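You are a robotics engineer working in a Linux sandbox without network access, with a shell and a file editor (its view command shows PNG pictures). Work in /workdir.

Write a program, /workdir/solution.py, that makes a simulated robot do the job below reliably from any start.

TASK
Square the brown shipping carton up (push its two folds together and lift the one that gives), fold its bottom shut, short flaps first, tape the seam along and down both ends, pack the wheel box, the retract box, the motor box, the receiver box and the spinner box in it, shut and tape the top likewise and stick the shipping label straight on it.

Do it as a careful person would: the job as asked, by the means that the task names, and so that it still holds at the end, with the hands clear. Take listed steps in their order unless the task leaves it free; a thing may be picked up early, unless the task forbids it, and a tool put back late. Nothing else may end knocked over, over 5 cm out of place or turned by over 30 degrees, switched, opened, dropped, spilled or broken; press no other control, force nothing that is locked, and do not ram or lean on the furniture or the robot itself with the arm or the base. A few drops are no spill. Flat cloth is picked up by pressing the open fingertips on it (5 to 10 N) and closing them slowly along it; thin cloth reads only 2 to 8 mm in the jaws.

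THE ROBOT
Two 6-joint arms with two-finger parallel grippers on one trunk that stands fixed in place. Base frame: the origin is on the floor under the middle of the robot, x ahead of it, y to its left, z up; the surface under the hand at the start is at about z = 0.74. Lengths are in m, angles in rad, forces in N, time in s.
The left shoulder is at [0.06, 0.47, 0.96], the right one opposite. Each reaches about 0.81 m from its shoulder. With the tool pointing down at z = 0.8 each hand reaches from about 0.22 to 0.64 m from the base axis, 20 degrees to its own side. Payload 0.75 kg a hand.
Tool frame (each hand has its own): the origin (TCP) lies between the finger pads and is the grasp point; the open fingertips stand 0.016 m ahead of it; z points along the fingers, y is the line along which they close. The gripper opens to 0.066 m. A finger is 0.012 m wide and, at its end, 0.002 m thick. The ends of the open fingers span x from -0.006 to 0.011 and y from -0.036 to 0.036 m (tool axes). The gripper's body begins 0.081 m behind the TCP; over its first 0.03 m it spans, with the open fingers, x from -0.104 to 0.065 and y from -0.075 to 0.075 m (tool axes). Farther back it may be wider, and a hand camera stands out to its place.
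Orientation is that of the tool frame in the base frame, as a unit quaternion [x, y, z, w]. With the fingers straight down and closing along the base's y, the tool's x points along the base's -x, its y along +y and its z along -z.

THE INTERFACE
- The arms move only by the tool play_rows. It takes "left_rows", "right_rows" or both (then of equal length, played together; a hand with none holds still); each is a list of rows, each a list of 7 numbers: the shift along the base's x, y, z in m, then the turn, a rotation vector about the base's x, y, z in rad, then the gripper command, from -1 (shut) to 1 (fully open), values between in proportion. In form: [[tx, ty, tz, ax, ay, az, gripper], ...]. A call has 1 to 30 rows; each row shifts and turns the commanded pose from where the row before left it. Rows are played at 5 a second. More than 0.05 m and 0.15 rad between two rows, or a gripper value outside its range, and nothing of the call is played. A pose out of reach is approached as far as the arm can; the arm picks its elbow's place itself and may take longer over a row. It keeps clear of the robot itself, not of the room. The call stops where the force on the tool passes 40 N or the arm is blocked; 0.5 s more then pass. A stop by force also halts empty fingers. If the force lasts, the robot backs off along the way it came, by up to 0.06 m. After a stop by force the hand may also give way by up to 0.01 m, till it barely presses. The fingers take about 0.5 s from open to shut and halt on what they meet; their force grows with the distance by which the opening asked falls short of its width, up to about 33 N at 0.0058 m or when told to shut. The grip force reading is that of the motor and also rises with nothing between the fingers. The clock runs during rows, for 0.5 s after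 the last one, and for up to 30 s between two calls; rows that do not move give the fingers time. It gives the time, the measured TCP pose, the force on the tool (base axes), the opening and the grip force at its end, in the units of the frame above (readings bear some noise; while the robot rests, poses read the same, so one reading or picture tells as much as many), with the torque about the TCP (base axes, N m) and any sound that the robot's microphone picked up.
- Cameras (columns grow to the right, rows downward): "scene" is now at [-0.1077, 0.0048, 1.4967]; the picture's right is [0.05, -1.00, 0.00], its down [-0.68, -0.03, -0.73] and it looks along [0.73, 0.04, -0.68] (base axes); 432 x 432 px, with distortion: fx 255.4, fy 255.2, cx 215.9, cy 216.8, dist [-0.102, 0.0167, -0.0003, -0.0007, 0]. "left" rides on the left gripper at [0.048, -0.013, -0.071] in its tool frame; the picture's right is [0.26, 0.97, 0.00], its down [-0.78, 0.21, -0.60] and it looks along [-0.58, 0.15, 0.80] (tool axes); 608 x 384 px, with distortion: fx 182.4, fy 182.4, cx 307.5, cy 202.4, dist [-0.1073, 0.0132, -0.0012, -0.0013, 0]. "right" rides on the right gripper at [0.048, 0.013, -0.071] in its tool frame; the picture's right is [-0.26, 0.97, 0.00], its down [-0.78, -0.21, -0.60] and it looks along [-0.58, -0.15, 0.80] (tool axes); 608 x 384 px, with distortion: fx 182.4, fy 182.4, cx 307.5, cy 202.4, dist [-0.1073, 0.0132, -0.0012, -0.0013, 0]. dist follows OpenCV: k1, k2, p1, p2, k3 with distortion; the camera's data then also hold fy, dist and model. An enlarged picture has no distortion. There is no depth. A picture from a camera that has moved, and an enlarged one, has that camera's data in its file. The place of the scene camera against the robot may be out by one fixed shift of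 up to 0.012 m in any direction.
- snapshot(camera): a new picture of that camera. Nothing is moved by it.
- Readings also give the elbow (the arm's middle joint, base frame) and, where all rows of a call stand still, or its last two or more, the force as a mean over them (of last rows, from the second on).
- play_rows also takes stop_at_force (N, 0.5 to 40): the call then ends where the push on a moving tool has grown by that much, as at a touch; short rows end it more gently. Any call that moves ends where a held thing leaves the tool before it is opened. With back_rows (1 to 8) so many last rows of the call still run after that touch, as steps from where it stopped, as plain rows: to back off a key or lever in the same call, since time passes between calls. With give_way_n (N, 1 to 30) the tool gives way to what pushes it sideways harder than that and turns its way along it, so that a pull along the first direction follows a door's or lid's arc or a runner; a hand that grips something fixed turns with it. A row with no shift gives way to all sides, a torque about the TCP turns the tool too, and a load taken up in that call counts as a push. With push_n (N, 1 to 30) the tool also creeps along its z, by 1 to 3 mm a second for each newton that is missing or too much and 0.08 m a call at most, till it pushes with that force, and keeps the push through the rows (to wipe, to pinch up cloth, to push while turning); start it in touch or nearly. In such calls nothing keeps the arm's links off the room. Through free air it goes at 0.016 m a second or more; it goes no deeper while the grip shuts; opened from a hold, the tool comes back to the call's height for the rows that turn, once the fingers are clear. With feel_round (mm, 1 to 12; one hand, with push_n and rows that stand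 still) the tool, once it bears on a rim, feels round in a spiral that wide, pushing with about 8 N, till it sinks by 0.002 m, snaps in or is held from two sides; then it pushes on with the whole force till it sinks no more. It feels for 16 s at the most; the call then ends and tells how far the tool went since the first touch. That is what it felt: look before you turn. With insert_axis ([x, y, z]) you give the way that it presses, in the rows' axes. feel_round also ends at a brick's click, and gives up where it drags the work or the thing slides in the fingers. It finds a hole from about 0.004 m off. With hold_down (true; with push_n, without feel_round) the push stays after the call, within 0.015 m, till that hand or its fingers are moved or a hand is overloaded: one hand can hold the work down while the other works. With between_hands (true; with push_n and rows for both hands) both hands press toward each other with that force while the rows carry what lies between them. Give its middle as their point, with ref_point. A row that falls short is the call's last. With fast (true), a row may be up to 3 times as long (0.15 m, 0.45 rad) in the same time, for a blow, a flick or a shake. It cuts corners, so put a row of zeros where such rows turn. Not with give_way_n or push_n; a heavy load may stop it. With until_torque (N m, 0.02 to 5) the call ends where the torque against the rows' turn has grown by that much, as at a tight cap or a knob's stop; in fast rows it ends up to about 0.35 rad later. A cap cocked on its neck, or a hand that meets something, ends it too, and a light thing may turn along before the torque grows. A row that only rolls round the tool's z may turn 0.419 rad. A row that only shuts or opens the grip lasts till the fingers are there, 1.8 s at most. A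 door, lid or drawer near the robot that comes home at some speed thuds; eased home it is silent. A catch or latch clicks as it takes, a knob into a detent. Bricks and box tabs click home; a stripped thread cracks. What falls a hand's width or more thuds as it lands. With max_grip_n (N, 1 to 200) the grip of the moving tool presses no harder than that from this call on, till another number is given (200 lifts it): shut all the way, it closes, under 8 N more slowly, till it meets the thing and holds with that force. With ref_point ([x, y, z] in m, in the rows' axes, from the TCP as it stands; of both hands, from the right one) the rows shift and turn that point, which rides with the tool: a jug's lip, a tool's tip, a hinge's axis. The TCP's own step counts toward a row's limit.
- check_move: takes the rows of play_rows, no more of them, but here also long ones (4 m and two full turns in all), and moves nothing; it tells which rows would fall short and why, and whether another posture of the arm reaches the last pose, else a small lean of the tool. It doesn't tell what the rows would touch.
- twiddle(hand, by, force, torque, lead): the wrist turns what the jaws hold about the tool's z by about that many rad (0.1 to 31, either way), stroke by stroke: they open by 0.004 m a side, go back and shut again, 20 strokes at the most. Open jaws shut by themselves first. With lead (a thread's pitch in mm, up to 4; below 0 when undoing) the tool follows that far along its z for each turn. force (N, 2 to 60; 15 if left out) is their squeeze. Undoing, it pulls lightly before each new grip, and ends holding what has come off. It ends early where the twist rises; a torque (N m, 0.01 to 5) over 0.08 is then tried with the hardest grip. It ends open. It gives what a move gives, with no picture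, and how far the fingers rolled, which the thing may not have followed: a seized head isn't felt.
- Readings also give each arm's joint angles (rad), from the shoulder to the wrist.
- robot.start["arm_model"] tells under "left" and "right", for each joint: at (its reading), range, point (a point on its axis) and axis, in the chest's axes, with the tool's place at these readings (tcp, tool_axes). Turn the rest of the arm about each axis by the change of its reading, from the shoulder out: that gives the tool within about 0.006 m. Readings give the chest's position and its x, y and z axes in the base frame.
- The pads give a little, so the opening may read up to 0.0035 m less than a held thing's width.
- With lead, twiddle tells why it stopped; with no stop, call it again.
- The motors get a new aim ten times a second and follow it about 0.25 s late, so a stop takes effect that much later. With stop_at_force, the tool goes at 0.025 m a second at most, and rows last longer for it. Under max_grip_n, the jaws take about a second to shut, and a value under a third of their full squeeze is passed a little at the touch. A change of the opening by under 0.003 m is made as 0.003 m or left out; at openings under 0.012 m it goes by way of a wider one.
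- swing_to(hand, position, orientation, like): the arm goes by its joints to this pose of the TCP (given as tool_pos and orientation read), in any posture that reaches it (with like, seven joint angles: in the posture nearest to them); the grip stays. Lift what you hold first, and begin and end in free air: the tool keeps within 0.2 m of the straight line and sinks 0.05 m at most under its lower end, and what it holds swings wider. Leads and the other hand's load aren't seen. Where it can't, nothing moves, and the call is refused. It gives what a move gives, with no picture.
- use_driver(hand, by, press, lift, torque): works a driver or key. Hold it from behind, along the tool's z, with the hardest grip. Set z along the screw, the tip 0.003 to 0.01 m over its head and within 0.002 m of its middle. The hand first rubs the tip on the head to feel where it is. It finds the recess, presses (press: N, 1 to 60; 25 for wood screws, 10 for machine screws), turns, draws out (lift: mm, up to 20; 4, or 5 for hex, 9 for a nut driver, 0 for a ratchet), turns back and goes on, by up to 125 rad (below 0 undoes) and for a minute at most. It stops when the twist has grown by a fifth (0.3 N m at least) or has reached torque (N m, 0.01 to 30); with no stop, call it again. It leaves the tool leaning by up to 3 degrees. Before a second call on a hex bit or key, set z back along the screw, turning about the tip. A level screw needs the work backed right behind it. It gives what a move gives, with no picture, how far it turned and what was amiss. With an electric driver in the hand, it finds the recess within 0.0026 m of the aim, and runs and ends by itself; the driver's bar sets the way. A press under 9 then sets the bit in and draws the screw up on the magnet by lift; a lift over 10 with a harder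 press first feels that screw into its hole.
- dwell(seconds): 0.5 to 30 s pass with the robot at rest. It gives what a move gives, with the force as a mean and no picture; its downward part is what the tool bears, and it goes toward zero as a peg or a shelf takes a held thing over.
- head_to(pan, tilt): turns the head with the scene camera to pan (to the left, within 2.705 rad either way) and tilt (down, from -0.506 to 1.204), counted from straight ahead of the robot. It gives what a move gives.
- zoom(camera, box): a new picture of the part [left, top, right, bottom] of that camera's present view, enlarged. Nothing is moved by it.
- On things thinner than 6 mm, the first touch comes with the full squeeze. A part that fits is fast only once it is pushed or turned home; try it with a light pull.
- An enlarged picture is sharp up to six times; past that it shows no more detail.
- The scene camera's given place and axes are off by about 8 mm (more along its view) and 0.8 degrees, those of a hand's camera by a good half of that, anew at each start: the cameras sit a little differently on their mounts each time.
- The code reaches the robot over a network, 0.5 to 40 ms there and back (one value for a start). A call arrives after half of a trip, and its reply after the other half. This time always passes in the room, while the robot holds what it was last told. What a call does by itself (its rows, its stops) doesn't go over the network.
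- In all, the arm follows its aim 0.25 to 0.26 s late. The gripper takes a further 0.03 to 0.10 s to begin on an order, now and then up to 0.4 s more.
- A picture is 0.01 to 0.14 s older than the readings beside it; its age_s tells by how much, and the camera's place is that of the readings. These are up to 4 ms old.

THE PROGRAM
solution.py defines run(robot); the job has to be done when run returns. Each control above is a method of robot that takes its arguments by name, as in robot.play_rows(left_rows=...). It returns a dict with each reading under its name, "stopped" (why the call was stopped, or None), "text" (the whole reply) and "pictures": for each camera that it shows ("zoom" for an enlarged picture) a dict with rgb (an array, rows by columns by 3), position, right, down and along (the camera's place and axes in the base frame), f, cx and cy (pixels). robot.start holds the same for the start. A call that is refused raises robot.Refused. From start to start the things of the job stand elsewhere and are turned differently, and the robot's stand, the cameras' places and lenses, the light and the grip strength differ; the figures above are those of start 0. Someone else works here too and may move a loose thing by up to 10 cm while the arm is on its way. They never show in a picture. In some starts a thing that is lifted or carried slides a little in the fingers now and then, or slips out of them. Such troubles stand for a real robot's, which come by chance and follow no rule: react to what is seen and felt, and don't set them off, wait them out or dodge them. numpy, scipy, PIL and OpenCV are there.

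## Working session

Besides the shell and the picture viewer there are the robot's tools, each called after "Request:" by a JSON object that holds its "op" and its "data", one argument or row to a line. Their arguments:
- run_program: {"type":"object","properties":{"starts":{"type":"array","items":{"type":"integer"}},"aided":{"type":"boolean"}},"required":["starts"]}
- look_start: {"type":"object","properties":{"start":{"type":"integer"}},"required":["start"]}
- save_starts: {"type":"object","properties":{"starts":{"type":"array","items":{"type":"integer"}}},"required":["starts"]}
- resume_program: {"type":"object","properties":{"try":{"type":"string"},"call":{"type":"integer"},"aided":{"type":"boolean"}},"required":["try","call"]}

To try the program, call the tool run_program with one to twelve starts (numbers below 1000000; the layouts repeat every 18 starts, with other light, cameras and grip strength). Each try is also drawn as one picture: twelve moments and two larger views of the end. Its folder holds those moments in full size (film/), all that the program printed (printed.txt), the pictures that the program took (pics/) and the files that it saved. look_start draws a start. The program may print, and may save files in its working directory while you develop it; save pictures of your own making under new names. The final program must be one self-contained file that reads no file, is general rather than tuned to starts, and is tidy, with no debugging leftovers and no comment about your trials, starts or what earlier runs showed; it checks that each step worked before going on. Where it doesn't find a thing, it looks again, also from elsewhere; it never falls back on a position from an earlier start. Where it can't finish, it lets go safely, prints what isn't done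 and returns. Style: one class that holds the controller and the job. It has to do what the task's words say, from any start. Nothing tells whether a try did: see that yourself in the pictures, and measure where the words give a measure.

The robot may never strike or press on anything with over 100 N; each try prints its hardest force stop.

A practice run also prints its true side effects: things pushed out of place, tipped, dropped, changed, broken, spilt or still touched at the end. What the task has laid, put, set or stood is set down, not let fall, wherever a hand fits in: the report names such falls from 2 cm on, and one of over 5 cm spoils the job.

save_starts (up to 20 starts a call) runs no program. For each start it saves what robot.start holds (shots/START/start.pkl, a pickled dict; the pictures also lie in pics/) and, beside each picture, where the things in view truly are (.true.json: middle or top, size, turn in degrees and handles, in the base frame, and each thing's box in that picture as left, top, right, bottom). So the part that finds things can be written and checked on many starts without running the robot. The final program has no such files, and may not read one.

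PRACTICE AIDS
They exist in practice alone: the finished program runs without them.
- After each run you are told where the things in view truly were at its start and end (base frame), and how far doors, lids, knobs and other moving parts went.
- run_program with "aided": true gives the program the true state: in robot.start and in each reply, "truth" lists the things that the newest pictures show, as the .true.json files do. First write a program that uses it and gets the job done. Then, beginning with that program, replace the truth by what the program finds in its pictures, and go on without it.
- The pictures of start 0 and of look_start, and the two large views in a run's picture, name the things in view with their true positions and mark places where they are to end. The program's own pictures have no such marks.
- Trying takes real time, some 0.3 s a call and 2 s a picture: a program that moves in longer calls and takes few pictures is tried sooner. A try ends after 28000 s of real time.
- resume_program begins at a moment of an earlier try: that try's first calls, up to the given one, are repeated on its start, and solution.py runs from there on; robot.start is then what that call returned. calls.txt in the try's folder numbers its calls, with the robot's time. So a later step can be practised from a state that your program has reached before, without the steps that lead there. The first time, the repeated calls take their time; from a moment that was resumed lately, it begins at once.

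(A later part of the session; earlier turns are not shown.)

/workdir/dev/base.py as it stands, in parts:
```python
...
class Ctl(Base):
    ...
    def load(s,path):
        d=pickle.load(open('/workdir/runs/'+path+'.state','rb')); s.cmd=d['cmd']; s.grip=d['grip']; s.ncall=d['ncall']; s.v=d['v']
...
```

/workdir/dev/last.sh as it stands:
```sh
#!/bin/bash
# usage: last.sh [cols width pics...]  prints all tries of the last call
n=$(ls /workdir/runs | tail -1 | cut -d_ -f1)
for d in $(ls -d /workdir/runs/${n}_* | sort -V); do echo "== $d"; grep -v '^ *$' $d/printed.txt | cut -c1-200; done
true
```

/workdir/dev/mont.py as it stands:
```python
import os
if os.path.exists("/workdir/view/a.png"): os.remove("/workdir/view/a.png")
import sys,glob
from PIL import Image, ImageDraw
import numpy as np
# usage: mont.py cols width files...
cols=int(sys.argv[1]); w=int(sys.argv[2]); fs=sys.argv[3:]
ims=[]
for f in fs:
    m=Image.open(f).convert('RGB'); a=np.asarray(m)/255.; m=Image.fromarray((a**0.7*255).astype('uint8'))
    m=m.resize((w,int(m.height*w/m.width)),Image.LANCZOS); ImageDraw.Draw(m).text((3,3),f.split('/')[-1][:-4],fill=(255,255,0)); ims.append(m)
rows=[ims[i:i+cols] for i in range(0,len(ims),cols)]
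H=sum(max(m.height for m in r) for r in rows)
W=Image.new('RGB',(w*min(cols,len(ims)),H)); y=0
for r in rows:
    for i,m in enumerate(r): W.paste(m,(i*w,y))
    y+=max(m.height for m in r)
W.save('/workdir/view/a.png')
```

Request:
{"op": "resume_program", "data": {
  "try": "030_start5",
  "call": 217,
  "aided": true
}}

```text
start 5: the program ran to its end; ended at 295 s after 27 calls; force stops 0; side effects: spares carton back bottom is still touched; spares carton front bottom is still touched; tape gun is still touched; picture: runs/036_start5/film.png
truly, at the start (base frame, m): wheel box middle [0.549, -0.226, 0.755], turned 5.0 degrees; brown shipping carton inside top [0.39, 0.105, 0.828], turned -90.0 degrees; retract box middle [0.455, -0.412, 0.756], turned -5.0 degrees; motor box middle [0.296, -0.28, 0.76], turned 18.0 degrees; receiver box middle [0.636, -0.187, 0.752], turned 76.0 degrees; spinner box middle [0.356, -0.363, 0.761], turned -173.0 degrees; shipping label middle [0.52, 0.465, 0.815], turned -90.0 degrees; brown shipping carton left wall middle [0.435, 0.14, 0.749], turned to 2.0 degrees (shut 90.0, open 0.0); brown shipping carton left bottom flap middle [0.345, 0.14, 0.749], turned to 0.0 degrees (shut 90.0, open 0.0); brown shipping carton front bottom flap middle [0.341, 0.105, 0.742], turned to 0.0 degrees (shut 90.0, open 0.0); brown shipping carton left top flap middle [0.525, 0.14, 0.749], turned to 0.0 degrees (shut 90.0, open 0.0); red tape gun middle [0.454, 0.33, 0.769], turned 0.0 degrees; brown shipping carton back bottom flap middle [0.341, -0.065, 0.752], turned to 0.0 degrees (shut 90.0, open 0.0); brown shipping carton back wall middle [0.435, -0.065, 0.752], turned to 178.0 degrees (shut 90.0, open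 0.0); brown shipping carton back top flap middle [0.529, -0.065, 0.752], turned to 0.0 degrees (shut 90.0, open 0.0); label feeder middle [0.546, 0.465, 0.777], turned -90.0 degrees
truly, at the end (base frame, m): brown shipping carton middle [0.34, 0.113, 0.876], turned -146.0 degrees; wheel box middle [0.549, -0.226, 0.755], turned 5.0 degrees; brown shipping carton inside top [0.389, 0.041, 0.921], turned -146.0 degrees; retract box middle [0.455, -0.412, 0.756], turned -5.0 degrees; motor box middle [0.296, -0.28, 0.76], turned 18.0 degrees; receiver box middle [0.636, -0.187, 0.752], turned 76.0 degrees; spinner box middle [0.356, -0.363, 0.761], turned -173.0 degrees; shipping label middle [0.52, 0.465, 0.815], turned -90.0 degrees; brown shipping carton front bottom flap middle [0.365, 0.077, 0.927], turned to 90.3 degrees (shut 90.0, open 0.0); brown shipping carton back bottom flap middle [0.409, 0.002, 0.927], turned to 90.3 degrees (shut 90.0, open 0.0); red tape gun middle [0.284, -0.028, 1.075], turned 28.0 degrees; brown shipping carton back wall middle [0.434, -0.034, 0.876], turned to 91.9 degrees (shut 90.0, open 0.0); brown shipping carton right bottom flap middle [0.323, -0.006, 0.923], turned to 90.5 degrees (shut 90.0, open 0.0); brown shipping carton right wall middle [0.287, -0.03, 0.876], turned to 88.1 degrees (shut 90.0, open 0.0); brown shipping carton front top flap middle [0.34, 0.113, 0.783], turned to -0.8 degrees (shut 90.0, open 0.0); brown shipping carton right top flap middle [0.287, -0.029, 0.786], turned to 1.0 degrees (shut 90.0, open 0.0)
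truly, parts that move: brown shipping carton left wall turns from 90 (shut) to 0 (open) degrees: 2 at the start, 2 to 2 on the way, 2 at the end; brown shipping carton left bottom flap turns from 90 (shut) to 0 (open) degrees: 0 at the start, 0 to 0 on the way, 0 at the end; brown shipping carton front bottom flap turns from 90 (shut) to 0 (open) degrees: 0 at the start, 0 to 90.3 on the way, 90.3 at the end; brown shipping carton left top flap turns from 90 (shut) to 0 (open) degrees: 0 at the start, 0 to 0 on the way, 0 at the end; brown shipping carton back bottom flap turns from 90 (shut) to 0 (open) degrees: 0 at the start, 0 to 90.3 on the way, 90.3 at the end; brown shipping carton back wall turns from 90 (shut) to 0 (open) degrees: 178 at the start, 91.9 to 178 on the way, 91.9 at the end; brown shipping carton back top flap turns from 90 (shut) to 0 (open) degrees: 0 at the start, 0 to 0 on the way, 0 at the end; brown shipping carton right bottom flap turns from 90 (shut) to 0 (open) degrees: 90.5 at the start, 90.5 to 90.5 on the way, 90.5 at the end
```

```bash
cd /workdir; dev/last.sh; python3 dev/mont.py 2 500 runs/036_start5/t1.png runs/036_start5/t2.png
```

```text
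== /workdir/runs/036_start5
pre | s -151 w -1 z -44 phi 125 tau -0.1 yaw 0.0 pitch 55 | e [-1. -0. -5.] w 0 g 0.0218
-0.125 | s -139 w -1 z -47 phi 124 tau -0.0 yaw 2.0 pitch 55 | e [-11.  -3.  -3.] w -20 g 0.0218
  <227 play_rows> heard: rip
-0.11 | s -138 w 2 z -52 phi 122 tau 1.0 yaw 1.4 pitch 56 | e [-23.  -5.  -4.] w -35 g 0.022
-0.03 | s -138 w 7 z -37 phi 121 tau 2.0 yaw -1.3 pitch 55 | e [-19.  -2.   2.] w -30 g 0.0221
-0.02 | s -139 w 2 z -31 phi 120 tau 0.8 yaw 1.4 pitch 56 | e [-20.  -4.   1.] w -31 g 0.0225
  <233 play_rows> heard: rip
-0.01 | s -138 w 1 z -17 phi 121 tau 1.1 yaw 1.3 pitch 56 | e [-19.  -3.   2.] w -29 g 0.0229
(-0.112, 0) | s -138 w 4 z -9 phi 113 tau -0.1 yaw 1.1 pitch 56 | e [-21.  -7.  -7.] w -35 g 0.0229
  <238 play_rows> heard: rip
(-0.11, 0.002) | s -134 w 5 z 2 phi 103 tau 0.8 yaw -0.6 pitch 56 | e [-18.  -5.   3.] w -31 g 0.0229
(-0.1, 0.002) | s -131 w 6 z 5 phi 93 tau 0.9 yaw -0.6 pitch 56 | e [-25.  -6.   5.] w -43 g 0.0229
  <242 play_rows> heard: rip
(-0.09, 0.002) | s -60 w -1 z 9 phi 96 tau 0.6 yaw 1.3 pitch 56 | e [6. 6. 4.] w 5 g 0.0218
```

View /workdir/view/a.png

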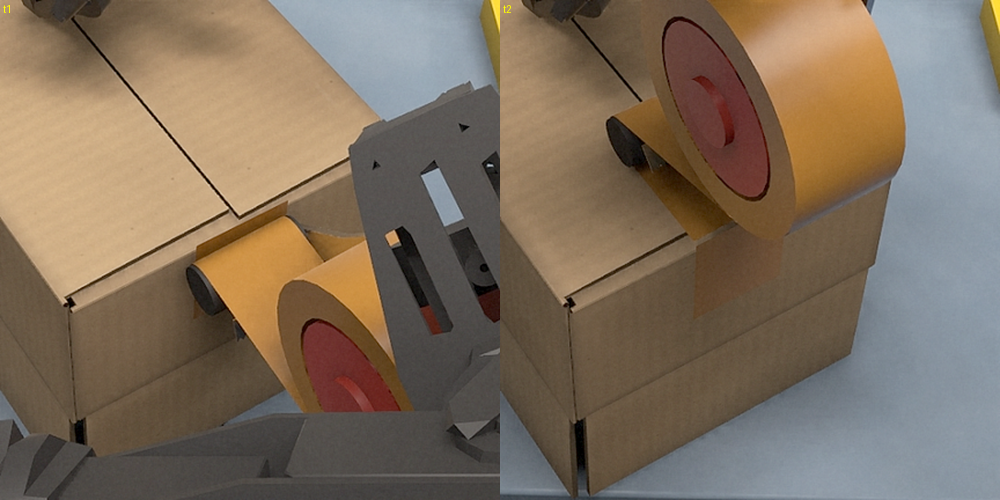

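```bash
cd /workdir; cat dev/calib2.py; cat dev/e8.py dev/e10.py dev/e15.py dev/f1.py
```

```text
from calib import *
def links(h,q):
    s=SG[h]; R=np.eye(3); ax=[[0,0,s],[0,1,0],[0,1,0],[0,0,s],[0,1,0],[0,0,s]]; off=[(0,0,0),(0,0,0),(0.0596,0,0.3),(0,0,0.2),(0,0,0.1),(0,0,0.07)]
    p=SH[h].copy(); out=[]
    for a,o,x in zip(ax,off,q):
        p=p+R@A(o); z=R@A(a); R=R@rotv(A(a)*x); out.append((p,z,R))
    return out
MASS=[(1,0.79,(0.02,0,0.227)),(2,0.32,(0,0,0.105)),(3,0.41,(0,0,0.05)),(4,0.115,(-0.01,0,0.047)),(5,0.85,(-0.018,0,0.035))]
def grav(h,q):
    L=links(h,q); t=np.zeros(6)
    for i,m,c in MASS:
        c=L[i][0]+L[i][2]@A(c)
        for j in range(i+1): t[j]+=np.cross(c-L[j][0],[0,0,-9.81*m])@L[j][1]
    return t
def edgepts(c,cc,W):
    im=cv2.GaussianBlur(c['rgb'].astype('f4'),(0,0),0.7); S=im.sum(2)+10; ch=(im[...,0]-im[...,2])/S
    P=[];Tn=[]
    for p0,p1,zl,zh in SEG:
        p0,p1=A(p0),A(p1); t=unit(p1-p0); out=A(t[1],-t[0])
        z=zl if (c['position'][:2]-p0)@out>0 else zh
        for u in np.linspace(0.03,0.97,int(np.linalg.norm(p1-p0)/0.01)): P.append([*(p0+(p1-p0)*u),z]); Tn.append([*t,0])
    P,Tn=A(P),A(Tn); O=np.cross(Tn,[0,0,1])
    uv=project(cc,P); t=project(cc,P+Tn*1e-3)-uv; t/=np.linalg.norm(t,axis=1)[:,None]; n=t[:,::-1]*A(1,-1)
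    n*=np.sign(((project(cc,P+O*1e-3)-uv)*n).sum(1))[:,None]
    k=np.arange(-W-3,W+3.01,0.5); G=uv[:,None]+n[:,None]*k[None,:,None]
    pr=map_coordinates(ch,[G[...,1],G[...,0]],order=1,cval=0); br=map_coordinates(S,[G[...,1],G[...,0]],order=1,cval=0)
    sc=(pr[:,4:-8]-pr[:,8:-4])*(pr[:,:-12]>0.08)*(pr[:,12:]<-0.03)*(br[:,:-12]>130)*(br[:,12:]>130)
    j=sc.argmax(1); ok=(sc.max(1)>0.1)&((P-cc['position'])@cc['along']>0.05)
    return P[ok],(uv+n*k[6:-6][j][:,None])[ok],n[ok]
C=pickle.load(open('calib.pkl','rb'))
def data(run,h):
    D=[]; log=pickle.load(open(run+'/log.pkl','rb'))
    for i in range(16):
        q,p,R,cmd,d,sd,n,e=C[run,h,i]
        if e>0.9: continue
        c=pickle.load(open(f'{run}/{h}{i}.pkl','rb'))
        k=[j for j,l in enumerate(log) if l[1]['clock']<=c['r']['clock']+0.01][-1]
        if i%4==0: k-=1
        qp=np.delete(A(log[k-1][1][h+'_joint angles']),2) if k else q
        D.append(dict(c=c,q=q,p=p,R=R,J=jac(h,q),g=grav(h,q),E=edgepts(c,moved(c,d,p),3),dir=np.sign(q-qp),rc=np.r_[p-cmd[0],logR(R@cmd[1].T)]))
    return D
if __name__=='__main__':
  for run in ('../runs/007_start5','../runs/007_start23'):
    for h in SH:
        D=data(run,h)
        for name,feats in (('off',[]),('off+g',['g']),('off+sg',['sg']),('off+dir',['dir']),('off+g+sg',['g','sg']),('off+g+dir',['g','dir'])):
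            def pred(x,v):
                dq=x[:6].copy()
                for i,f in enumerate(feats): dq+=x[12+6*i:18+6*i]*(np.tanh(v['g']/0.05) if f=='sg' else v[f])
                d=v['J']@dq; return d+np.r_[v['R']@x[6:9],v['R']@x[9:12]]
            def res(x):
                o=[x[6:9]/0.003*3,x[9:12]/0.01*3,x[:6]/0.05,x[12:]/0.05]
                for v in D:
                    P,t,n=v['E']; o.append(((project(moved(v['c'],pred(x,v),v['p']),P)-t)*n).sum(1))
                return np.concatenate(o)
            r=least_squares(res,np.zeros(12+6*len(feats)),x_scale=0.01)
            print(run[-2:],h[0],name,f'rms {np.std(r.fun):.2f}',(r.x*1000).round().astype(int))
def run(robot):
    s=Ctl(robot); V=variant()
    x=0.435; yl=0.225; yr=-0.185
    RL=lambda t:Rx(-t)@DOWN; RR=lambda t:Rx(t)@DOWN
    L=lambda y,z,t=22,dx=0:tip((x+dx,y+0.003,z),RL(t),(0.0025,0,0.016)); R=lambda y,z,t=0,dx=0:tip((x+dx,y-0.005,z),RR(t),(0.0025,0,0.016))
    s.grip['right']=s.grip['left']=-1
    jmove(s,left=L(0.24,0.86),right=R(-0.2,0.86))
    zl,zr=0.742,0.744
    s.move(left=L(yl+0.012,0.76),right=R(yr-0.012,0.765))
    s.move(v=0.008,left=L(yl+0.012,zl),right=R(yr-0.012,zr)); s.move(left=L(yl+0.004,zl),right=R(yr-0.004,zr)); s.settle(*SH,tol=0.0007,n=5)
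    s.pic('scene')
    for d,up in ((0.015,0),(0.02,0.04),(0.055,0.04)):
        s.move(v=0.01,left=L(yl-d,zl+0.12*d,dx=-0.45*d),right=R(yr+d,zr+0.1*d+up,dx=-0.45*d))
    for ph in (20,30,40,50,60,70,80,90,70,50,35):
        d=np.interp(ph,[12,25,40,60,90],[0.055,0.045,0.03,0.02,0.016]) if not 'back' in dir() else np.interp(ph,[35,90],[-0.005,0.016]); 
        if ph==90: back=1
        if not 'back' in dir() or ph==90: sh=np.interp(ph,[20,70],[0,0.07]); t=np.interp(ph,[45,85],[22,48])
        a=np.radians(ph); k=np.interp(ph,[60,90],[0.012,0.002])
        s.move(v=0.01,left=L(yl-d-sh,zl+0.12*d+0.002,t,dx=-0.45*d+0.3*sh),right=R(yl-sh-0.24-0.17*np.cos(a)+d,zr+0.1*d+k+0.17*np.sin(a),dx=-0.45*d+0.3*sh)); 
        if ph>=70 or ph==35: s.show(f'ph{ph}'); T=carton(s)
    p=s.pose('right')[0]; q=s.pose('left')[0]
    s.move(v=0.02,left=(q+A(0,0.02,0.02),None),right=(p+A(0,-0.04,0.0),None)); s.move(left=(q+A(0,0.08,0.2),None),right=(p+A(0,-0.06,0.1),None))
    T=pan(s,'open'); s.save('open')
    # stand it up
    f=A(T['back bottom flap']['centre']); edge=f+A(-0.0425,0.06,0)
    R0=frame(Ry(28)@A(1,0,0),Z*[1,-1][V]); R0=Rz(15)@R0
    s.grip['right']=0.4
    print(ik('right',edge,R0))
    jmove(s,right=tip(edge+A(-0.03,-0.01,0.1),R0)); s.move(right=tip(edge+A(-0.02,0,0.005),R0)); s.settle('right'); s.show('pre')
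    s.move(v=0.015,right=tip(edge+A(0.03,0,0),R0)); s.setgrip(3,right=-1); s.show('grip'); pan(s); look(s,'scene',A(x,0.0,0.85),0.6,'a1')
    R1=Ry(62)@Rz(-15)@R0; R1=Rx(20)@R1
    s.move(v=0.02,right=tip(edge+A(0.0,0,0.12),Ry(10)@R0)); s.show('up'); pan(s)
    s.move(v=0.02,right=tip(A(0.43,edge[1],1.01),R1)); s.show('hang'); pan(s); look(s,'scene',A(x,0.0,0.85),0.6,'a2')
    finish()
def run(robot):
    s=Ctl(robot); s.load('014_start5/open'); T=pan(s)
    f=A(T['back bottom flap']['centre']); edge=f+A(-0.0425,0.05,0)
    R0=Ry(35)@frame(hv(25),-Z)
    s.grip['right']=0.4
    Rh=Ry(55)@R0
    print(ik('right',edge,R0)[0],ik('right',A(0.43,-0.03,1.0),Rh)[0])
    jmove(s,right=tip(edge+A(-0.03,-0.01,0.1),R0)); s.move(right=tip(edge+A(-0.015,0,0.008),R0)); s.settle('right'); s.show('pre')
    s.move(v=0.015,right=tip(edge+A(0.025,0,-0.005),R0)); s.play({'right':[(s.cmd['right'][0]+Z*0.008*k,R0,-1) for k in range(1,5)]}); s.show('grip'); pan(s)
    s.move(v=0.02,right=tip(edge+A(0.0,0,0.13),Ry(10)@R0))
    s.move(v=0.02,right=tip(A(0.43,-0.01,1.01),Ry(-4)@Rh)); s.show('hang'); pan(s)
    s.move(v=0.01,right=tip(A(0.43,-0.01,0.98),Ry(0)@Rh)); s.show('down'); pan(s)
    s.setgrip(3,right=0.3); s.move(right=tip(A(0.43,-0.01,1.05),Rh)); jmove(s,right=(A(0.35,-0.25,1.08),DOWN),left=(A(0.35,0.27,1.08),DOWN))
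    T=pan(s,'stands'); look(s,'scene',A(0.4,0.0,0.87),0.6,'a1'); s.save('stands')
    l=A(T['left bottom flap']['centre']); r=A(T['right bottom flap']['centre']); c=(l+r)/2; c[2]=0
    ae=T['brown shipping carton']['yaw']; ph0=T['left wall']['now']; a=0.06
    def hands(c,ae,ph,z):
        e,u=hv(ae),hv(ae+ph); n=hv(ae+ph+90); d=0.12*e+(0.085-a)*u-0.002*n; R=Rz(ae+ph)@DOWN
        return dict(left=tip(c-d+Z*z,R),right=tip(c+d+Z*z,R))
    s.grip['left']=s.grip['right']=0.0
    jmove(s,**hands(c,ae,ph0,1.04)); s.settle(*SH); s.move(v=0.015,**hands(c,ae,ph0,0.975)); s.setgrip(3,left=-1,right=-1); s.show('grip2'); pan(s)
    c1=A(0.39,0.03,0)
    for ph in (60,90,120,140,150,160,120,90):
        s.move(v=0.02,w=0.1,**hands(c1,-90,ph,0.98)); s.show(f'ph{ph}'); pan(s,snap=False)
        if ph==160: look(s,'scene',A(0.4,0.0,0.87),0.6,'a2')
    s.setgrip(3,left=0.5,right=0.5); pan(s,'rel'); s.move(**hands(c1,-90,90,1.06)); jmove(s,right=(A(0.35,-0.25,1.08),DOWN),left=(A(0.35,0.27,1.08),DOWN))
    T=pan(s,'free'); look(s,'scene',A(0.4,0.0,0.87),0.6,'a3'); s.save('square')
    finish()
def main(robot):
    s=Ctl(robot); s.load('018_start5/short'); s.cmd={h:s.pose(h) for h in SH}
    c=A(0.379,0.036,0); zh=0.9227; e={'left':hv(90),'right':hv(-90)}
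    def short(al,r=0.06,off=0.012,t=20):
        o={}
        for h in SH:
            a=np.radians(al); R=framex(-Z*np.cos(np.radians(t))-e[h]*np.sin(np.radians(t)),-e[h])
            p=c+e[h]*(0.12-r*np.sin(a)+off*np.cos(a))+Z*(zh+r*np.cos(a)+off*np.sin(a))
            o[h]=tip(p,R,(0.008,0,0.016))
        return o
    def arc(a0,a1,**k):
        n=max(1,int(abs(a1-a0)/10)); P=[short(a,**k) for a in np.linspace(a0,a1,n+1)[1:]]
        s.play({h:[p[h] for p in P] for h in SH})
    s.move(**short(40,off=0.015)); flaps(s,'0',True)
    arc(40,130,off=0.004); s.show(130); flaps(s); s.call('dwell',seconds=20); flaps(s,'dw'); arc(130,40,off=0.015); flaps(s,'rel'); s.call('dwell',seconds=10); flaps(s,'rel10')
    for i in range(3):
        arc(40,130,off=0.004); flaps(s); arc(130,40,off=0.015); flaps(s,'rel')
    arc(40,130,off=0.004)
    for al,t in ((140,10),(150,0),(160,-8),(170,-15)):
        s.move(v=0.012,**short(al,r=0.045,off=0.004,t=t)); s.show(al); flaps(s)
    look(s,'scene',A(0.4,0.0,0.9),0.6,'a1'); s.pic('scene')
    s.move(**short(130,off=0.004)); arc(130,40,off=0.015); flaps(s,'rel')
def longpose(c,d,zh,al,r=0.057,off=0.004,sl=0.0):
    o={}; w=np.cross(Z,d)
    for h,k in SIDE.items():
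        e=w*k; R=leaning(e*38,x=-d) if k>0 else leaning(e*30-d*18,y=-d)
        if k<0 and R[2,0]<0: R=R@turn(Z,180)
        o[h]=tip_at(c+d*sl+e*(0.085-r*sin(al)+off*cos(al))+Z*(zh+r*cos(al)+off*sin(al)),R,0.003)
    return o
def arc(f,a0,a1,**k):
    n=max(1,int(abs(a1-a0)/10)); P=[f(a,**k) for a in np.linspace(a0,a1,n+1)[1:]]
    return {h:[p[h] for p in P] for h in HANDS}
def main(robot,S):
    s=Dev(robot,n=124); S.append(s); s.usebias(); s.jaws={h:-1 for h in HANDS}
    for h in HANDS: s.swing(h,s.pose(h),1)
    c=vec(0.391,0.051,0); d=heading(35); s.v=dict(c=c,d=d); s.pic('scene')
    lp=lambda al,**k: longpose(c,d,0.9267,al,**k)
    s.glide(**lp(0,off=0.012)); s.settle(*HANDS); s.show('pre')
    s.creep(0.004,**lp(0,off=0.004))
    for a0,a1 in ((0,10),(10,20),(20,40),(40,60),(60,80),(80,100)):
        s.creep(0.005 if a0<20 else 0.01,**arc(lp,a0,a1)); s.show(a1); s.flaps()
    s.settle(*HANDS); s.show('s'); s.flaps()
    s.peek(c+Z*0.9,0.5,'a'); s.pic('scene'); s.relax(*HANDS)
    s.glide(**arc(lp,100,30,off=0.015)); s.glide(**lp(20,r=0.12,off=0.04)); s.flaps('rel',True); s.peek(c+Z*0.9,0.5,'rel')
    s.save('long')
```

```bash
cd /workdir; python3 dev/calib2.py 2>&1 | tail -25 | cut -c1-200; sed -n '/def armpts/,/^def \|^class /p' dev/base.py | head -40; cat dev/lay.py | head -30
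```

```text
Traceback (most recent call last):
  File "/workdir/dev/calib2.py", line 30, in <module>
    C=pickle.load(open('calib.pkl','rb'))
                  ~~~~^^^^^^^^^^^^^^^^^^
FileNotFoundError: [Errno 2] No such file or directory: 'calib.pkl'
def armpts(h,q,gap=0.0):
    p,R,el,w=fk(h,q); F=np.vstack([boxpts((-0.006-k*0.2,0.011+k*0.2),(sg*gap/2-0.003-k*0.3*(sg<0),sg*gap/2+0.003+k*0.3*(sg>0)),(0.016-k,0.0161-k)) for sg in(-1,1) for k in np.arange(0,0.1,0.015)])
    u=unit(el-w); a=unit(np.cross(u,Z)); b=np.cross(u,a)
    C=np.array([w+u*t+0.03*(a*np.cos(f)+b*np.sin(f)) for t in np.arange(0,0.31,0.02) for f in np.arange(8)*np.pi/4])
    return np.vstack([p+np.vstack([GRIP,F])@R.T,C])
import json,numpy as np,cv2
S=420; im=np.full((3*330,6*300+0,3),255,np.uint8)
for n in range(18):
    T={t['name']:t for t in json.load(open(f'shots/{n}/pics/000_scene.true.json'))['things']}
    for c in ('left','right'):
        try: T.update({t['name']:t for t in json.load(open(f'shots/{n}/pics/000_{c}.true.json'))['things']})
        except Exception as e: pass
    ox,oy=(n%6)*300,(n//6)*330; k=260
    P=lambda p:(int(ox+(0.6-p[1])*k),int(oy+20+(0.95-p[0])*k))
    def rect(c,a,b,yaw,col):
        u=np.array([np.cos(np.radians(yaw)),np.sin(np.radians(yaw))]); v=np.array([-u[1],u[0]]); c=np.array(c[:2])
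        cv2.polylines(im,[np.array([P(c+i*u*a/2+j*v*b/2) for i,j in((1,1),(1,-1),(-1,-1),(-1,1))])],True,col,1)
    for x in np.arange(0.2,0.85,0.1): cv2.line(im,P((x,0.58)),P((x,-0.53)),(235,235,235),1)
    for y in np.arange(-0.5,0.55,0.1): cv2.line(im,P((0.2,y)),P((0.8,y)),(235,235,235) if abs(y)>0.01 else (180,180,180),1)
    ins=T.get('brown shipping carton inside'); o=f'{n}'
    yaw=ins['yaw']; u=np.array([np.cos(np.radians(yaw)),np.sin(np.radians(yaw))]); v=np.array([-u[1],u[0]])
    c=np.array(ins['top'][:2])+v*0.045+u*0.085; rect(c,0.41,0.271,yaw,(30,100,160))
    o+=f' c {c.round(3)} yaw {yaw+90:.0f} A {(c-u*0.205).round(3)} C {(c+u*0.205).round(3)}'
    for name,t in T.items():
        if 'carton' in name: continue
        rect(t['centre'],t['size'][0],t['size'][1],t['yaw'],(0,0,200) if 'gun' in name else (0,120,0))
        if 'gun' in name or 'shipping label' in name: o+=f' | {name[-3:]} {t["centre"][:2]} {t["yaw"]}'
    cv2.putText(im,str(n),(ox+5,oy+30),0,0.6,(0,0,0)); print(o)
cv2.imwrite('view/a.png',im)
```

```bash
cd /workdir/dev; timeout 400 python3 calib2.py 2>&1 | cut -c1-200; cd ..; python3 dev/lay.py; grep -n "^GRIP" -A3 dev/base.py | cut -c1-400
```

```text
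t5 l off rms 1.30 [ -7  14 -22  -3  35  25  -3   0   7   1  16   0]
t5 l off+g rms 1.09 [ -7  24   6  -4  33  23  -4   0   2   1  25   0   0   1  -8 -22  -4  60]
t5 l off+sg rms 1.20 [ -4  12 -14  -6  34  28  -2   0   4   0  18   0   0  12 -14  -7  -1   2]
t5 l off+dir rms 1.27 [ -7  16 -22  -2  35  25  -3   0   6   0  16   0  -1   0   0   0   0  -4]
t5 l off+g+sg rms 1.03 [ -5  15   0  -5  32  27  -4   0   1   0  24   0   0   0  -8 -17 -17  11   0  15   0  -4   3   4]
t5 l off+g+dir rms 1.02 [ -6  35  -6  -4  34  24  -4   0   0   1  24   0   0   0  -7 -29  -6  75  -2   1   0  -4  -1  -3]
t5 r off rms 0.66 [-23   2 -11  49  32 -79   4   3   0  -9  -8  -1]
t5 r off+g rms 0.64 [-23  -4 -15  49  30 -78   4   3   0 -10  -9  -1   0   1   1   2   4 -39]
t5 r off+sg rms 0.65 [-23   1  -6  49  31 -78   4   3  -1  -9  -8  -1   0   1  -6   0   0  -2]
t5 r off+dir rms 0.65 [-24   3 -12  49  32 -79   4   3  -1  -9  -8  -1   0   1   1   0   0   0]
t5 r off+g+sg rms 0.63 [-24  -2  -9  49  29 -79   4   3   0 -10  -9  -1   0   1   2   6   6   5   0  -2  -9  -2  -1  -3]
t5 r off+g+dir rms 0.63 [-24  -3 -17  50  30 -79   4   3   0 -10  -9   0   0   1   2   3   4 -27   0   1   1   0   0  -1]
23 l off rms 1.17 [ -8  15 -22  -3  34  27   1  -5  -3  -8  10   1]
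23 l off+g rms 1.03 [ -6  29 -16  -6  31  27   1  -5  -8  -8  17   0   0   0  -3 -20  -8 105]
23 l off+sg rms 1.11 [ -6  10 -13  -6  33  29   2  -5  -4  -8  11   1   0  10 -13  -4   0   6]
23 l off+dir rms 1.12 [ -7  14 -20  -4  31  28   2  -6  -3  -9   9   0  -1   0   1   1   2  -2]
23 l off+g+sg rms 1.00 [ -5  15  -8  -6  30  28   1  -5  -8  -8  16   0   0   0  -3 -20 -16 -34   0  15  -8  -1   3   9]
23 l off+g+dir rms 0.98 [ -5  30 -21  -7  30  27   1  -6  -8  -9  15   0   0   0  -2 -24  -8  96  -2   0   1  -2   0  -1]
23 r off rms 0.63 [-18   3 -14  50  32 -74   5  -1   1   4  -6   0]
23 r off+g rms 0.62 [-18  -1 -15  50  31 -73   5  -1   1   3  -7   0   0   0   1   2   4 -25]
23 r off+sg rms 0.63 [-18   2  -7  49  32 -74   5  -1   1   4  -6   0   0   2  -7  -1   0  -1]
23 r off+dir rms 0.61 [-18   4 -15  50  32 -74   5  -1   1   3  -6  -1   0   2   1   0   0   0]
23 r off+g+sg rms 0.60 [-19  -1  -9  51  31 -74   5  -1   1   2  -8   0   0   1   1   6   8   3   0  -1  -9  -2  -1  -2]
23 r off+g+dir rms 0.60 [-19   0 -17  51  31 -74   5  -1   1   3  -7   0   0   0   1   3   4  -5   0   2   1   0   0  -1]
0 c [0.464 0.046] yaw 31 A [0.359 0.222] C [ 0.57  -0.129] | bel [0.515, 0.472] -88.0 | gun [0.454, 0.33] 0.0
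1 c [ 0.345 -0.029] yaw 9 A [0.313 0.174] C [ 0.377 -0.231] | bel [0.458, 0.476] -93.0 | gun [0.467, 0.309] 3.0
2 c [ 0.479 -0.031] yaw -7 A [0.504 0.173] C [ 0.454 -0.234] | bel [0.592, 0.473] -93.0 | gun [0.482, 0.319] 2.0
3 c [0.467 0.009] yaw -13 A [0.513 0.209] C [ 0.421 -0.191] | bel [0.563, 0.472] -92.0 | gun [0.53, 0.314] 2.0
4 c [ 0.466 -0.006] yaw -1 A [0.469 0.199] C [ 0.462 -0.211] | bel [0.48, 0.471] -86.0 | gun [0.446, 0.317] 5.0
5 c [0.435 0.02 ] yaw 0 A [0.435 0.225] C [ 0.435 -0.185] | bel [0.52, 0.465] -90.0 | gun [0.454, 0.33] 0.0
6 c [0.423 0.026] yaw 6 A [0.401 0.23 ] C [ 0.444 -0.178] | bel [0.43, 0.477] -94.0 | gun [0.433, 0.332] 0.0
7 c [0.443 0.027] yaw -9 A [0.475 0.229] C [ 0.411 -0.175] | bel [0.536, 0.469] -88.0 | gun [0.425, 0.32] 0.0
8 c [ 0.42  -0.013] yaw -9 A [0.452 0.189] C [ 0.388 -0.215] | bel [0.503, 0.481] -91.0
9 c [0.462 0.026] yaw 4 A [0.448 0.231] C [ 0.476 -0.178] | bel [0.439, 0.478] -97.0 | gun [0.478, 0.315] 0.0
10 c [0.416 0.02 ] yaw 20 A [0.346 0.212] C [ 0.486 -0.173] | bel [0.492, 0.468] -87.0 | gun [0.43, 0.32] -1.0
11 c [0.409 0.01 ] yaw 19 A [0.342 0.204] C [ 0.476 -0.184] | bel [0.564, 0.481] -92.0
12 c [0.335 0.02 ] yaw 0 A [0.335 0.225] C [ 0.335 -0.185] | bel [0.42, 0.465] -90.0
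13 c [ 0.398 -0.02 ] yaw 9 A [0.366 0.183] C [ 0.43  -0.222] | bel [0.603, 0.473] -88.0 | gun [0.479, 0.321] 1.0
14 c [0.394 0.061] yaw -10 A [0.429 0.263] C [ 0.358 -0.14 ] | bel [0.461, 0.518] -89.0 | gun [0.449, 0.364] 2.0
15 c [0.435 0.02 ] yaw 0 A [0.435 0.225] C [ 0.435 -0.185] | bel [0.52, 0.465] -90.0 | gun [0.453, 0.331] 0.0
16 c [ 0.425 -0.014] yaw 14 A [0.376 0.185] C [ 0.475 -0.212] | bel [0.419, 0.468] -91.0 | gun [0.395, 0.316] 5.0
17 c [ 0.466 -0.007] yaw 4 A [0.452 0.198] C [ 0.48  -0.211] | bel [0.52, 0.465] -90.0 | gun [0.454, 0.33] 0.0
238:GRIP=np.vstack([boxpts((-0.025,0.025),(-0.075,0.075),(-0.111,-0.081)),boxpts((-0.104,-0.06),(-0.022,0.022),(-0.13,-0.085)),boxpts((0.03,0.065),(-0.03,0.03),(-0.095,-0.06)),boxpts((-0.032,0.032),(-0.032,0.032),(-0.22,-0.11))])
239-def armpts(h,q,gap=0.0):
240-    p,R,el,w=fk(h,q); F=np.vstack([boxpts((-0.006-k*0.2,0.011+k*0.2),(sg*gap/2-0.003-k*0.3*(sg<0),sg*gap/2+0.003+k*0.3*(sg>0)),(0.016-k,0.0161-k)) for sg in(-1,1) for k in np.arange(0,0.1,0.015)])
241-    u=unit(el-w); a=unit(np.cross(u,Z)); b=np.cross(u,a)
```

View /workdir/view/a.png

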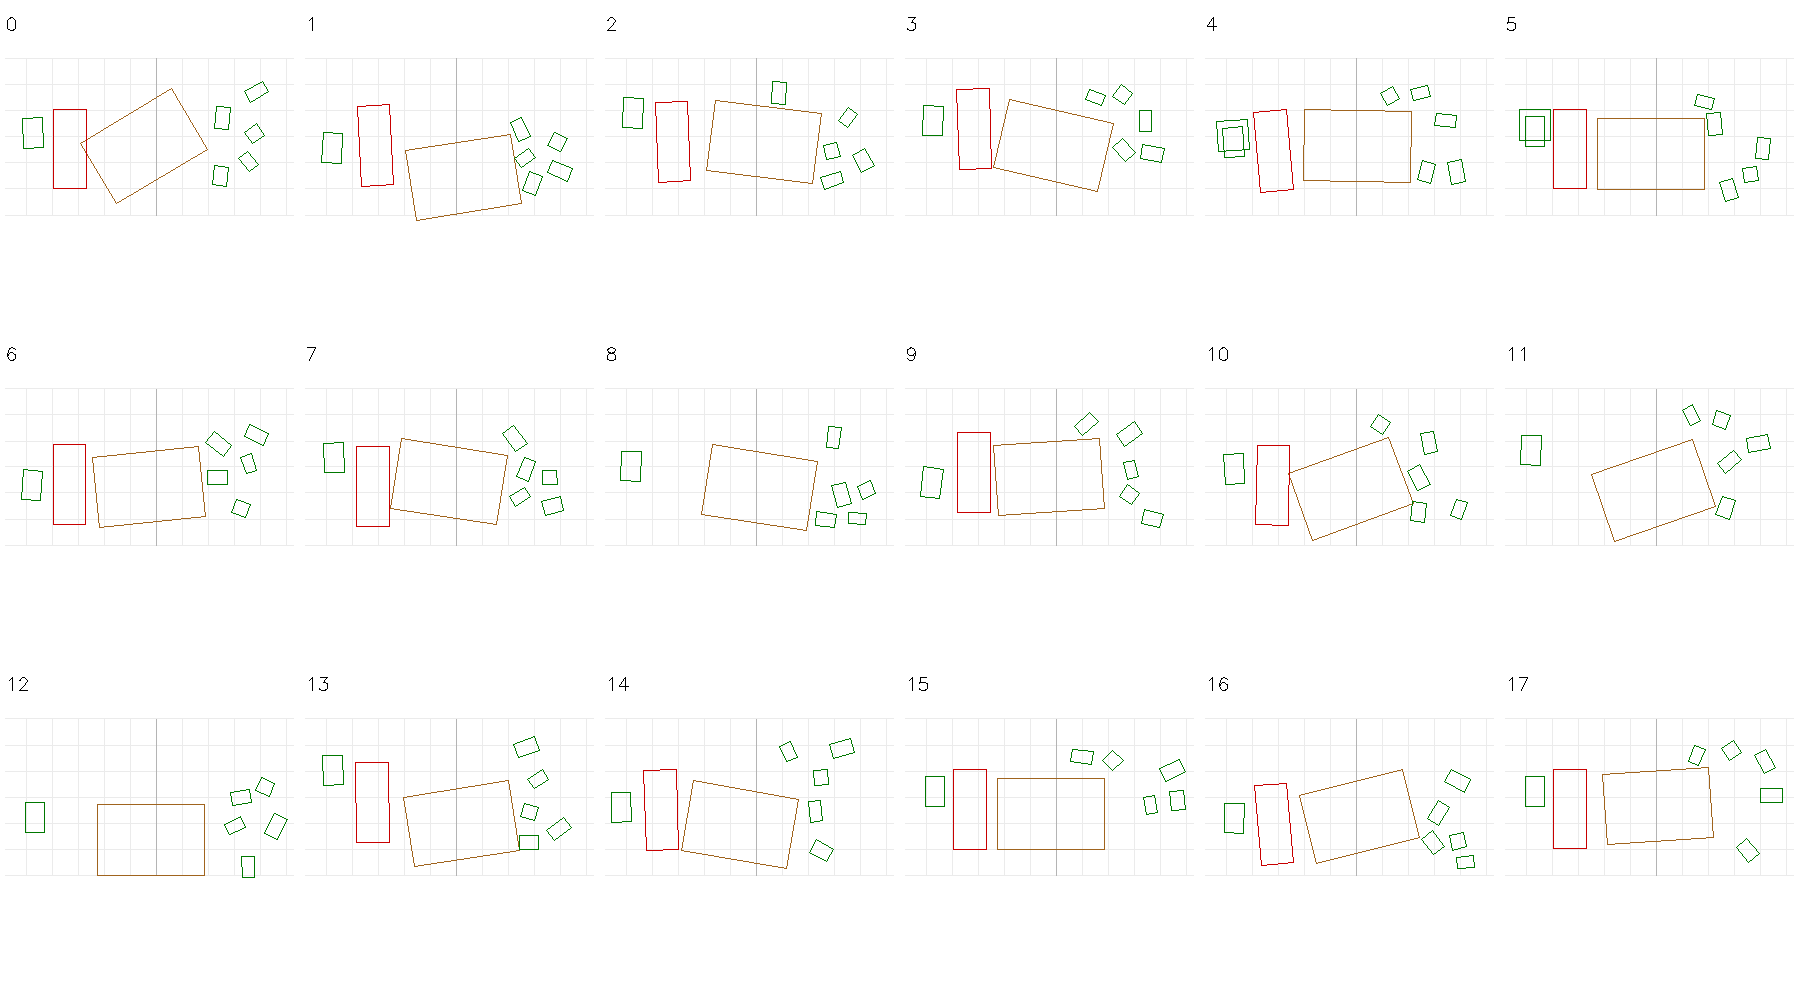

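```bash
cd /workdir; python3 - <<'EOF'
import json,numpy as np
for n in range(18):
    T={}
    for c in ('scene','left','right'):
        T.update({t['name']:t for t in json.load(open(f'shots/{n}/pics/000_{c}.true.json'))['things']})
    o=f'{n:2d}'
    for k in ('wheel','retract','motor','receiver','spinner'):
        t=T.get(k+' box')
        if not t: o+=' | -'; continue
        v=np.array(t['centre'][:2])-(0.06,-0.47); rel=(t['yaw']-np.degrees(np.arctan2(v[1],v[0]))+90)%180-90
        o+=f" | {k[:3]} {t['centre'][0]:.2f},{t['centre'][1]:.2f} r{np.linalg.norm(v):.2f} a{rel:3.0f}"
    print(o,[ (k[:14],t.get('centre')) for k,t in T.items() if not any(w in k for w in('box','shipping','gun','feeder'))])
EOF
cat dev/calib.py | head -60
```

```text
 0 | whe 0.57,-0.26 r0.56 a-29 | ret 0.67,-0.39 r0.62 a-68 | mot 0.35,-0.25 r0.37 a-43 | rec 0.41,-0.36 r0.36 a 20 | spi 0.51,-0.38 r0.46 a-65 []
 1 | whe 0.37,-0.40 r0.32 a 54 | ret 0.53,-0.25 r0.52 a -1 | mot 0.32,-0.29 r0.31 a-54 | rec 0.42,-0.27 r0.41 a-84 | spi 0.48,-0.39 r0.43 a-39 []
 2 | whe 0.67,-0.09 r0.72 a-36 | ret 0.33,-0.29 r0.33 a 75 | mot 0.41,-0.41 r0.35 a 21 | rec 0.57,-0.35 r0.53 a-50 | spi 0.45,-0.29 r0.43 a-12 []
 3 | whe 0.44,-0.37 r0.39 a 64 | ret 0.56,-0.34 r0.52 a-14 | mot 0.45,-0.26 r0.44 a 16 | rec 0.65,-0.15 r0.67 a 41 | spi 0.66,-0.26 r0.64 a 35 []
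 4 | whe 0.37,-0.39 r0.32 a -4 | ret 0.56,-0.35 r0.52 a 70 | mot 0.36,-0.27 r0.36 a-49 | rec 0.67,-0.25 r0.65 a 84 | spi 0.66,-0.13 r0.69 a  1 []
 5 | whe 0.55,-0.23 r0.55 a-22 | ret 0.46,-0.41 r0.40 a-13 | mot 0.30,-0.28 r0.30 a-21 | rec 0.64,-0.19 r0.64 a 50 | spi 0.36,-0.36 r0.31 a-13 []
 6 | whe 0.59,-0.24 r0.58 a 28 | ret 0.62,-0.39 r0.57 a 57 | mot 0.46,-0.24 r0.46 a 59 | rec 0.51,-0.36 r0.47 a  4 | spi 0.34,-0.33 r0.31 a 41 []
 7 | whe 0.61,-0.23 r0.60 a 13 | ret 0.49,-0.27 r0.48 a-46 | mot 0.35,-0.37 r0.31 a 86 | rec 0.39,-0.25 r0.39 a 88 | spi 0.46,-0.36 r0.41 a 77 []
 8 | whe 0.39,-0.33 r0.36 a -8 | ret 0.61,-0.30 r0.58 a-23 | mot 0.30,-0.27 r0.31 a 43 | rec 0.30,-0.39 r0.26 a 68 | spi 0.41,-0.42 r0.35 a-74 []
 9 | whe 0.63,-0.28 r0.60 a-73 | ret 0.67,-0.12 r0.70 a-78 | mot 0.30,-0.37 r0.26 a 53 | rec 0.49,-0.29 r0.47 a-10 | spi 0.39,-0.28 r0.38 a 27 []
10 | whe 0.46,-0.24 r0.46 a -2 | ret 0.59,-0.28 r0.57 a -9 | mot 0.33,-0.24 r0.35 a-48 | rec 0.34,-0.40 r0.29 a-34 | spi 0.66,-0.09 r0.71 a-66 []
11 | whe 0.59,-0.39 r0.54 a-87 | ret 0.52,-0.28 r0.50 a-72 | mot 0.34,-0.27 r0.35 a-55 | rec 0.70,-0.14 r0.72 a  0 | spi 0.68,-0.25 r0.66 a-38 []
12 | whe 0.39,-0.46 r0.33 a-28 | ret 0.23,-0.35 r0.21 a-32 | mot 0.50,-0.33 r0.46 a 81 | rec 0.39,-0.30 r0.37 a 89 | spi 0.54,-0.42 r0.48 a 60 []
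13 | whe 0.69,-0.27 r0.66 a-88 | ret 0.38,-0.40 r0.33 a-67 | mot 0.33,-0.28 r0.33 a 54 | rec 0.57,-0.32 r0.53 a-74 | spi 0.44,-0.28 r0.42 a 48 []
14 | whe 0.69,-0.33 r0.64 a-87 | ret 0.45,-0.23 r0.46 a-26 | mot 0.29,-0.25 r0.32 a 17 | rec 0.67,-0.12 r0.70 a -5 | spi 0.57,-0.25 r0.56 a-20 []
15 | whe 0.60,-0.45 r0.54 a-67 | ret 0.66,-0.10 r0.70 a 51 | mot 0.49,-0.47 r0.43 a  5 | rec 0.47,-0.36 r0.42 a -5 | spi 0.64,-0.22 r0.63 a-67 []
16 | whe 0.56,-0.39 r0.51 a 53 | ret 0.44,-0.32 r0.41 a-53 | mot 0.32,-0.29 r0.32 a  4 | rec 0.25,-0.42 r0.20 a 82 | spi 0.33,-0.39 r0.28 a -3 []
17 | whe 0.51,-0.45 r0.45 a 87 | ret 0.64,-0.42 r0.58 a 25 | mot 0.29,-0.35 r0.26 a 14 | rec 0.66,-0.16 r0.68 a-50 | spi 0.68,-0.29 r0.64 a 18 []
from base import *
from scipy.optimize import least_squares
from scipy.ndimage import map_coordinates
import sys
def moved(c,d,about):
    R=rotv(d[3:]); c=dict(c)
    c['position']=about+R@(c['position']-about)+d[:3]
    for k in('right','down','along'): c[k]=R@c[k]
    return c
X0=0.435; a=0.0467+0.085; b=0.0507+0.085
# (p0,p1) pairs with the carton on the left of the direction; low and high alternatives by z
SEG=[((X0-b,0.052),(X0-b,-0.18),0.742,0.754),((X0-b,0.22),(X0-b,0.06),0.740,0.750),((X0+b,-0.18),(X0+b,0.052),0.742,0.754),((X0+b,0.06),(X0+b,0.22),0.740,0.750),
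     ((X0-0.045,-0.185),(X0+0.045,-0.185),0.746,0.754),((X0+0.045,0.225),(X0-0.045,0.225),0.740,0.748),
     ((X0-0.13,-0.182),(X0-0.055,-0.182),0.746,0.754),((X0+0.055,-0.182),(X0+0.13,-0.182),0.746,0.754),
     ((X0-0.055,0.222),(X0-0.13,0.222),0.740,0.748),((X0+0.13,0.222),(X0+0.055,0.222),0.740,0.748)]
def fitcam(c,about,draw=None):
    im=cv2.GaussianBlur(c['rgb'].astype('f4'),(0,0),0.7); S=im.sum(2)+10; ch=(im[...,0]-im[...,2])/S
    P=[];Tn=[]
    for p0,p1,zl,zh in SEG:
        p0,p1=A(p0),A(p1); t=unit(p1-p0); out=A(t[1],-t[0])
        z=zl if (c['position'][:2]-p0)@out>0 else zh
        for u in np.linspace(0.03,0.97,int(np.linalg.norm(p1-p0)/0.005)): P.append([*(p0+(p1-p0)*u),z]); Tn.append([*t,0])
    P,Tn=A(P),A(Tn); O=np.cross(Tn,[0,0,1]); d=np.zeros(6)
    for W in (25,18,12,8,5,4,3):
        cc=moved(c,d,about); uv=project(cc,P); t=project(cc,P+Tn*1e-3)-uv; t/=np.linalg.norm(t,axis=1)[:,None]; n=t[:,::-1]*A(1,-1)
        n*=np.sign(((project(cc,P+O*1e-3)-uv)*n).sum(1))[:,None]
        k=np.arange(-W-3,W+3.01,0.5); G=uv[:,None]+n[:,None]*k[None,:,None]
        pr=map_coordinates(ch,[G[...,1],G[...,0]],order=1,cval=0); br=map_coordinates(S,[G[...,1],G[...,0]],order=1,cval=0)
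        sc=(pr[:,4:-8]-pr[:,8:-4])*(pr[:,:-12]>0.08)*(pr[:,12:]<-0.03)*(br[:,:-12]>130)*(br[:,12:]>130)
        j=sc.argmax(1); ok=(sc.max(1)>0.1)&((P-cc['position'])@cc['along']>0.05)
        tg=uv+n*k[6:-6][j][:,None]
        if ok.sum()<20: return None
        f=lambda d: np.r_[((project(moved(c,d,about),P[ok])-tg[ok])*n[ok]).sum(1),d[:3]/0.02,d[3:]/0.1]
        r=least_squares(f,d,loss='soft_l1',f_scale=0.7,x_scale=0.01); d=r.x
    sd=np.sqrt(np.diag(np.linalg.inv(r.jac.T@r.jac)))
    if draw:
        o=c['rgb'].copy()
        for u,k_ in zip(project(moved(c,d,about),P),ok): cv2.circle(o,tuple(int(round(x)) for x in np.clip(u,-1e4,1e4)),1,(0,255,0) if k_ else (255,0,0),-1)
        Image.fromarray(o).save(draw)
    return d,sd,ok.sum(),np.std(r.fun[:-6])
if __name__=='__main__':
  out={}
  for run in sys.argv[1:]:
    log=pickle.load(open(run+'/log.pkl','rb'))
    for h in SH:
        for i in range(16):
            c=pickle.load(open(f'{run}/{h}{i}.pkl','rb')); r=c['r']; p=A(r[h+'_tool_pos']); R=Rot.from_quat(r[h+'_orientation']).as_matrix()
            cmd=[l for l in log if l[1]['clock']<=r['clock']+0.01][-1][0][h]
            f=fitcam(c,p,f'/tmp/{h}{i}.png')
            if f is None: continue
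            d,sd,n,e=f; g=lambda v,n=4: ''.join(f'{x:{n}.0f}' for x in v)
            q=np.delete(A(r[h+'_joint angles']),2)
            out[run,h,i]=(q,p,R,cmd,d,sd,n,e)
            if run==sys.argv[1]: print(h[0],f'{i:2}','true-read mm',g(d[:3]*1e3),'mrad',g(d[3:]*1e3),'sd',g(sd*1e3,3),n,f'{e:.1f}','| read-cmd',g((p-cmd[0])*1e3),g(logR(R@cmd[1].T)*1e3),'| dq',g(np.linalg.solve(jac(h,q),d)*1e3))
  pickle.dump(out,open('calib.pkl','wb'))
```

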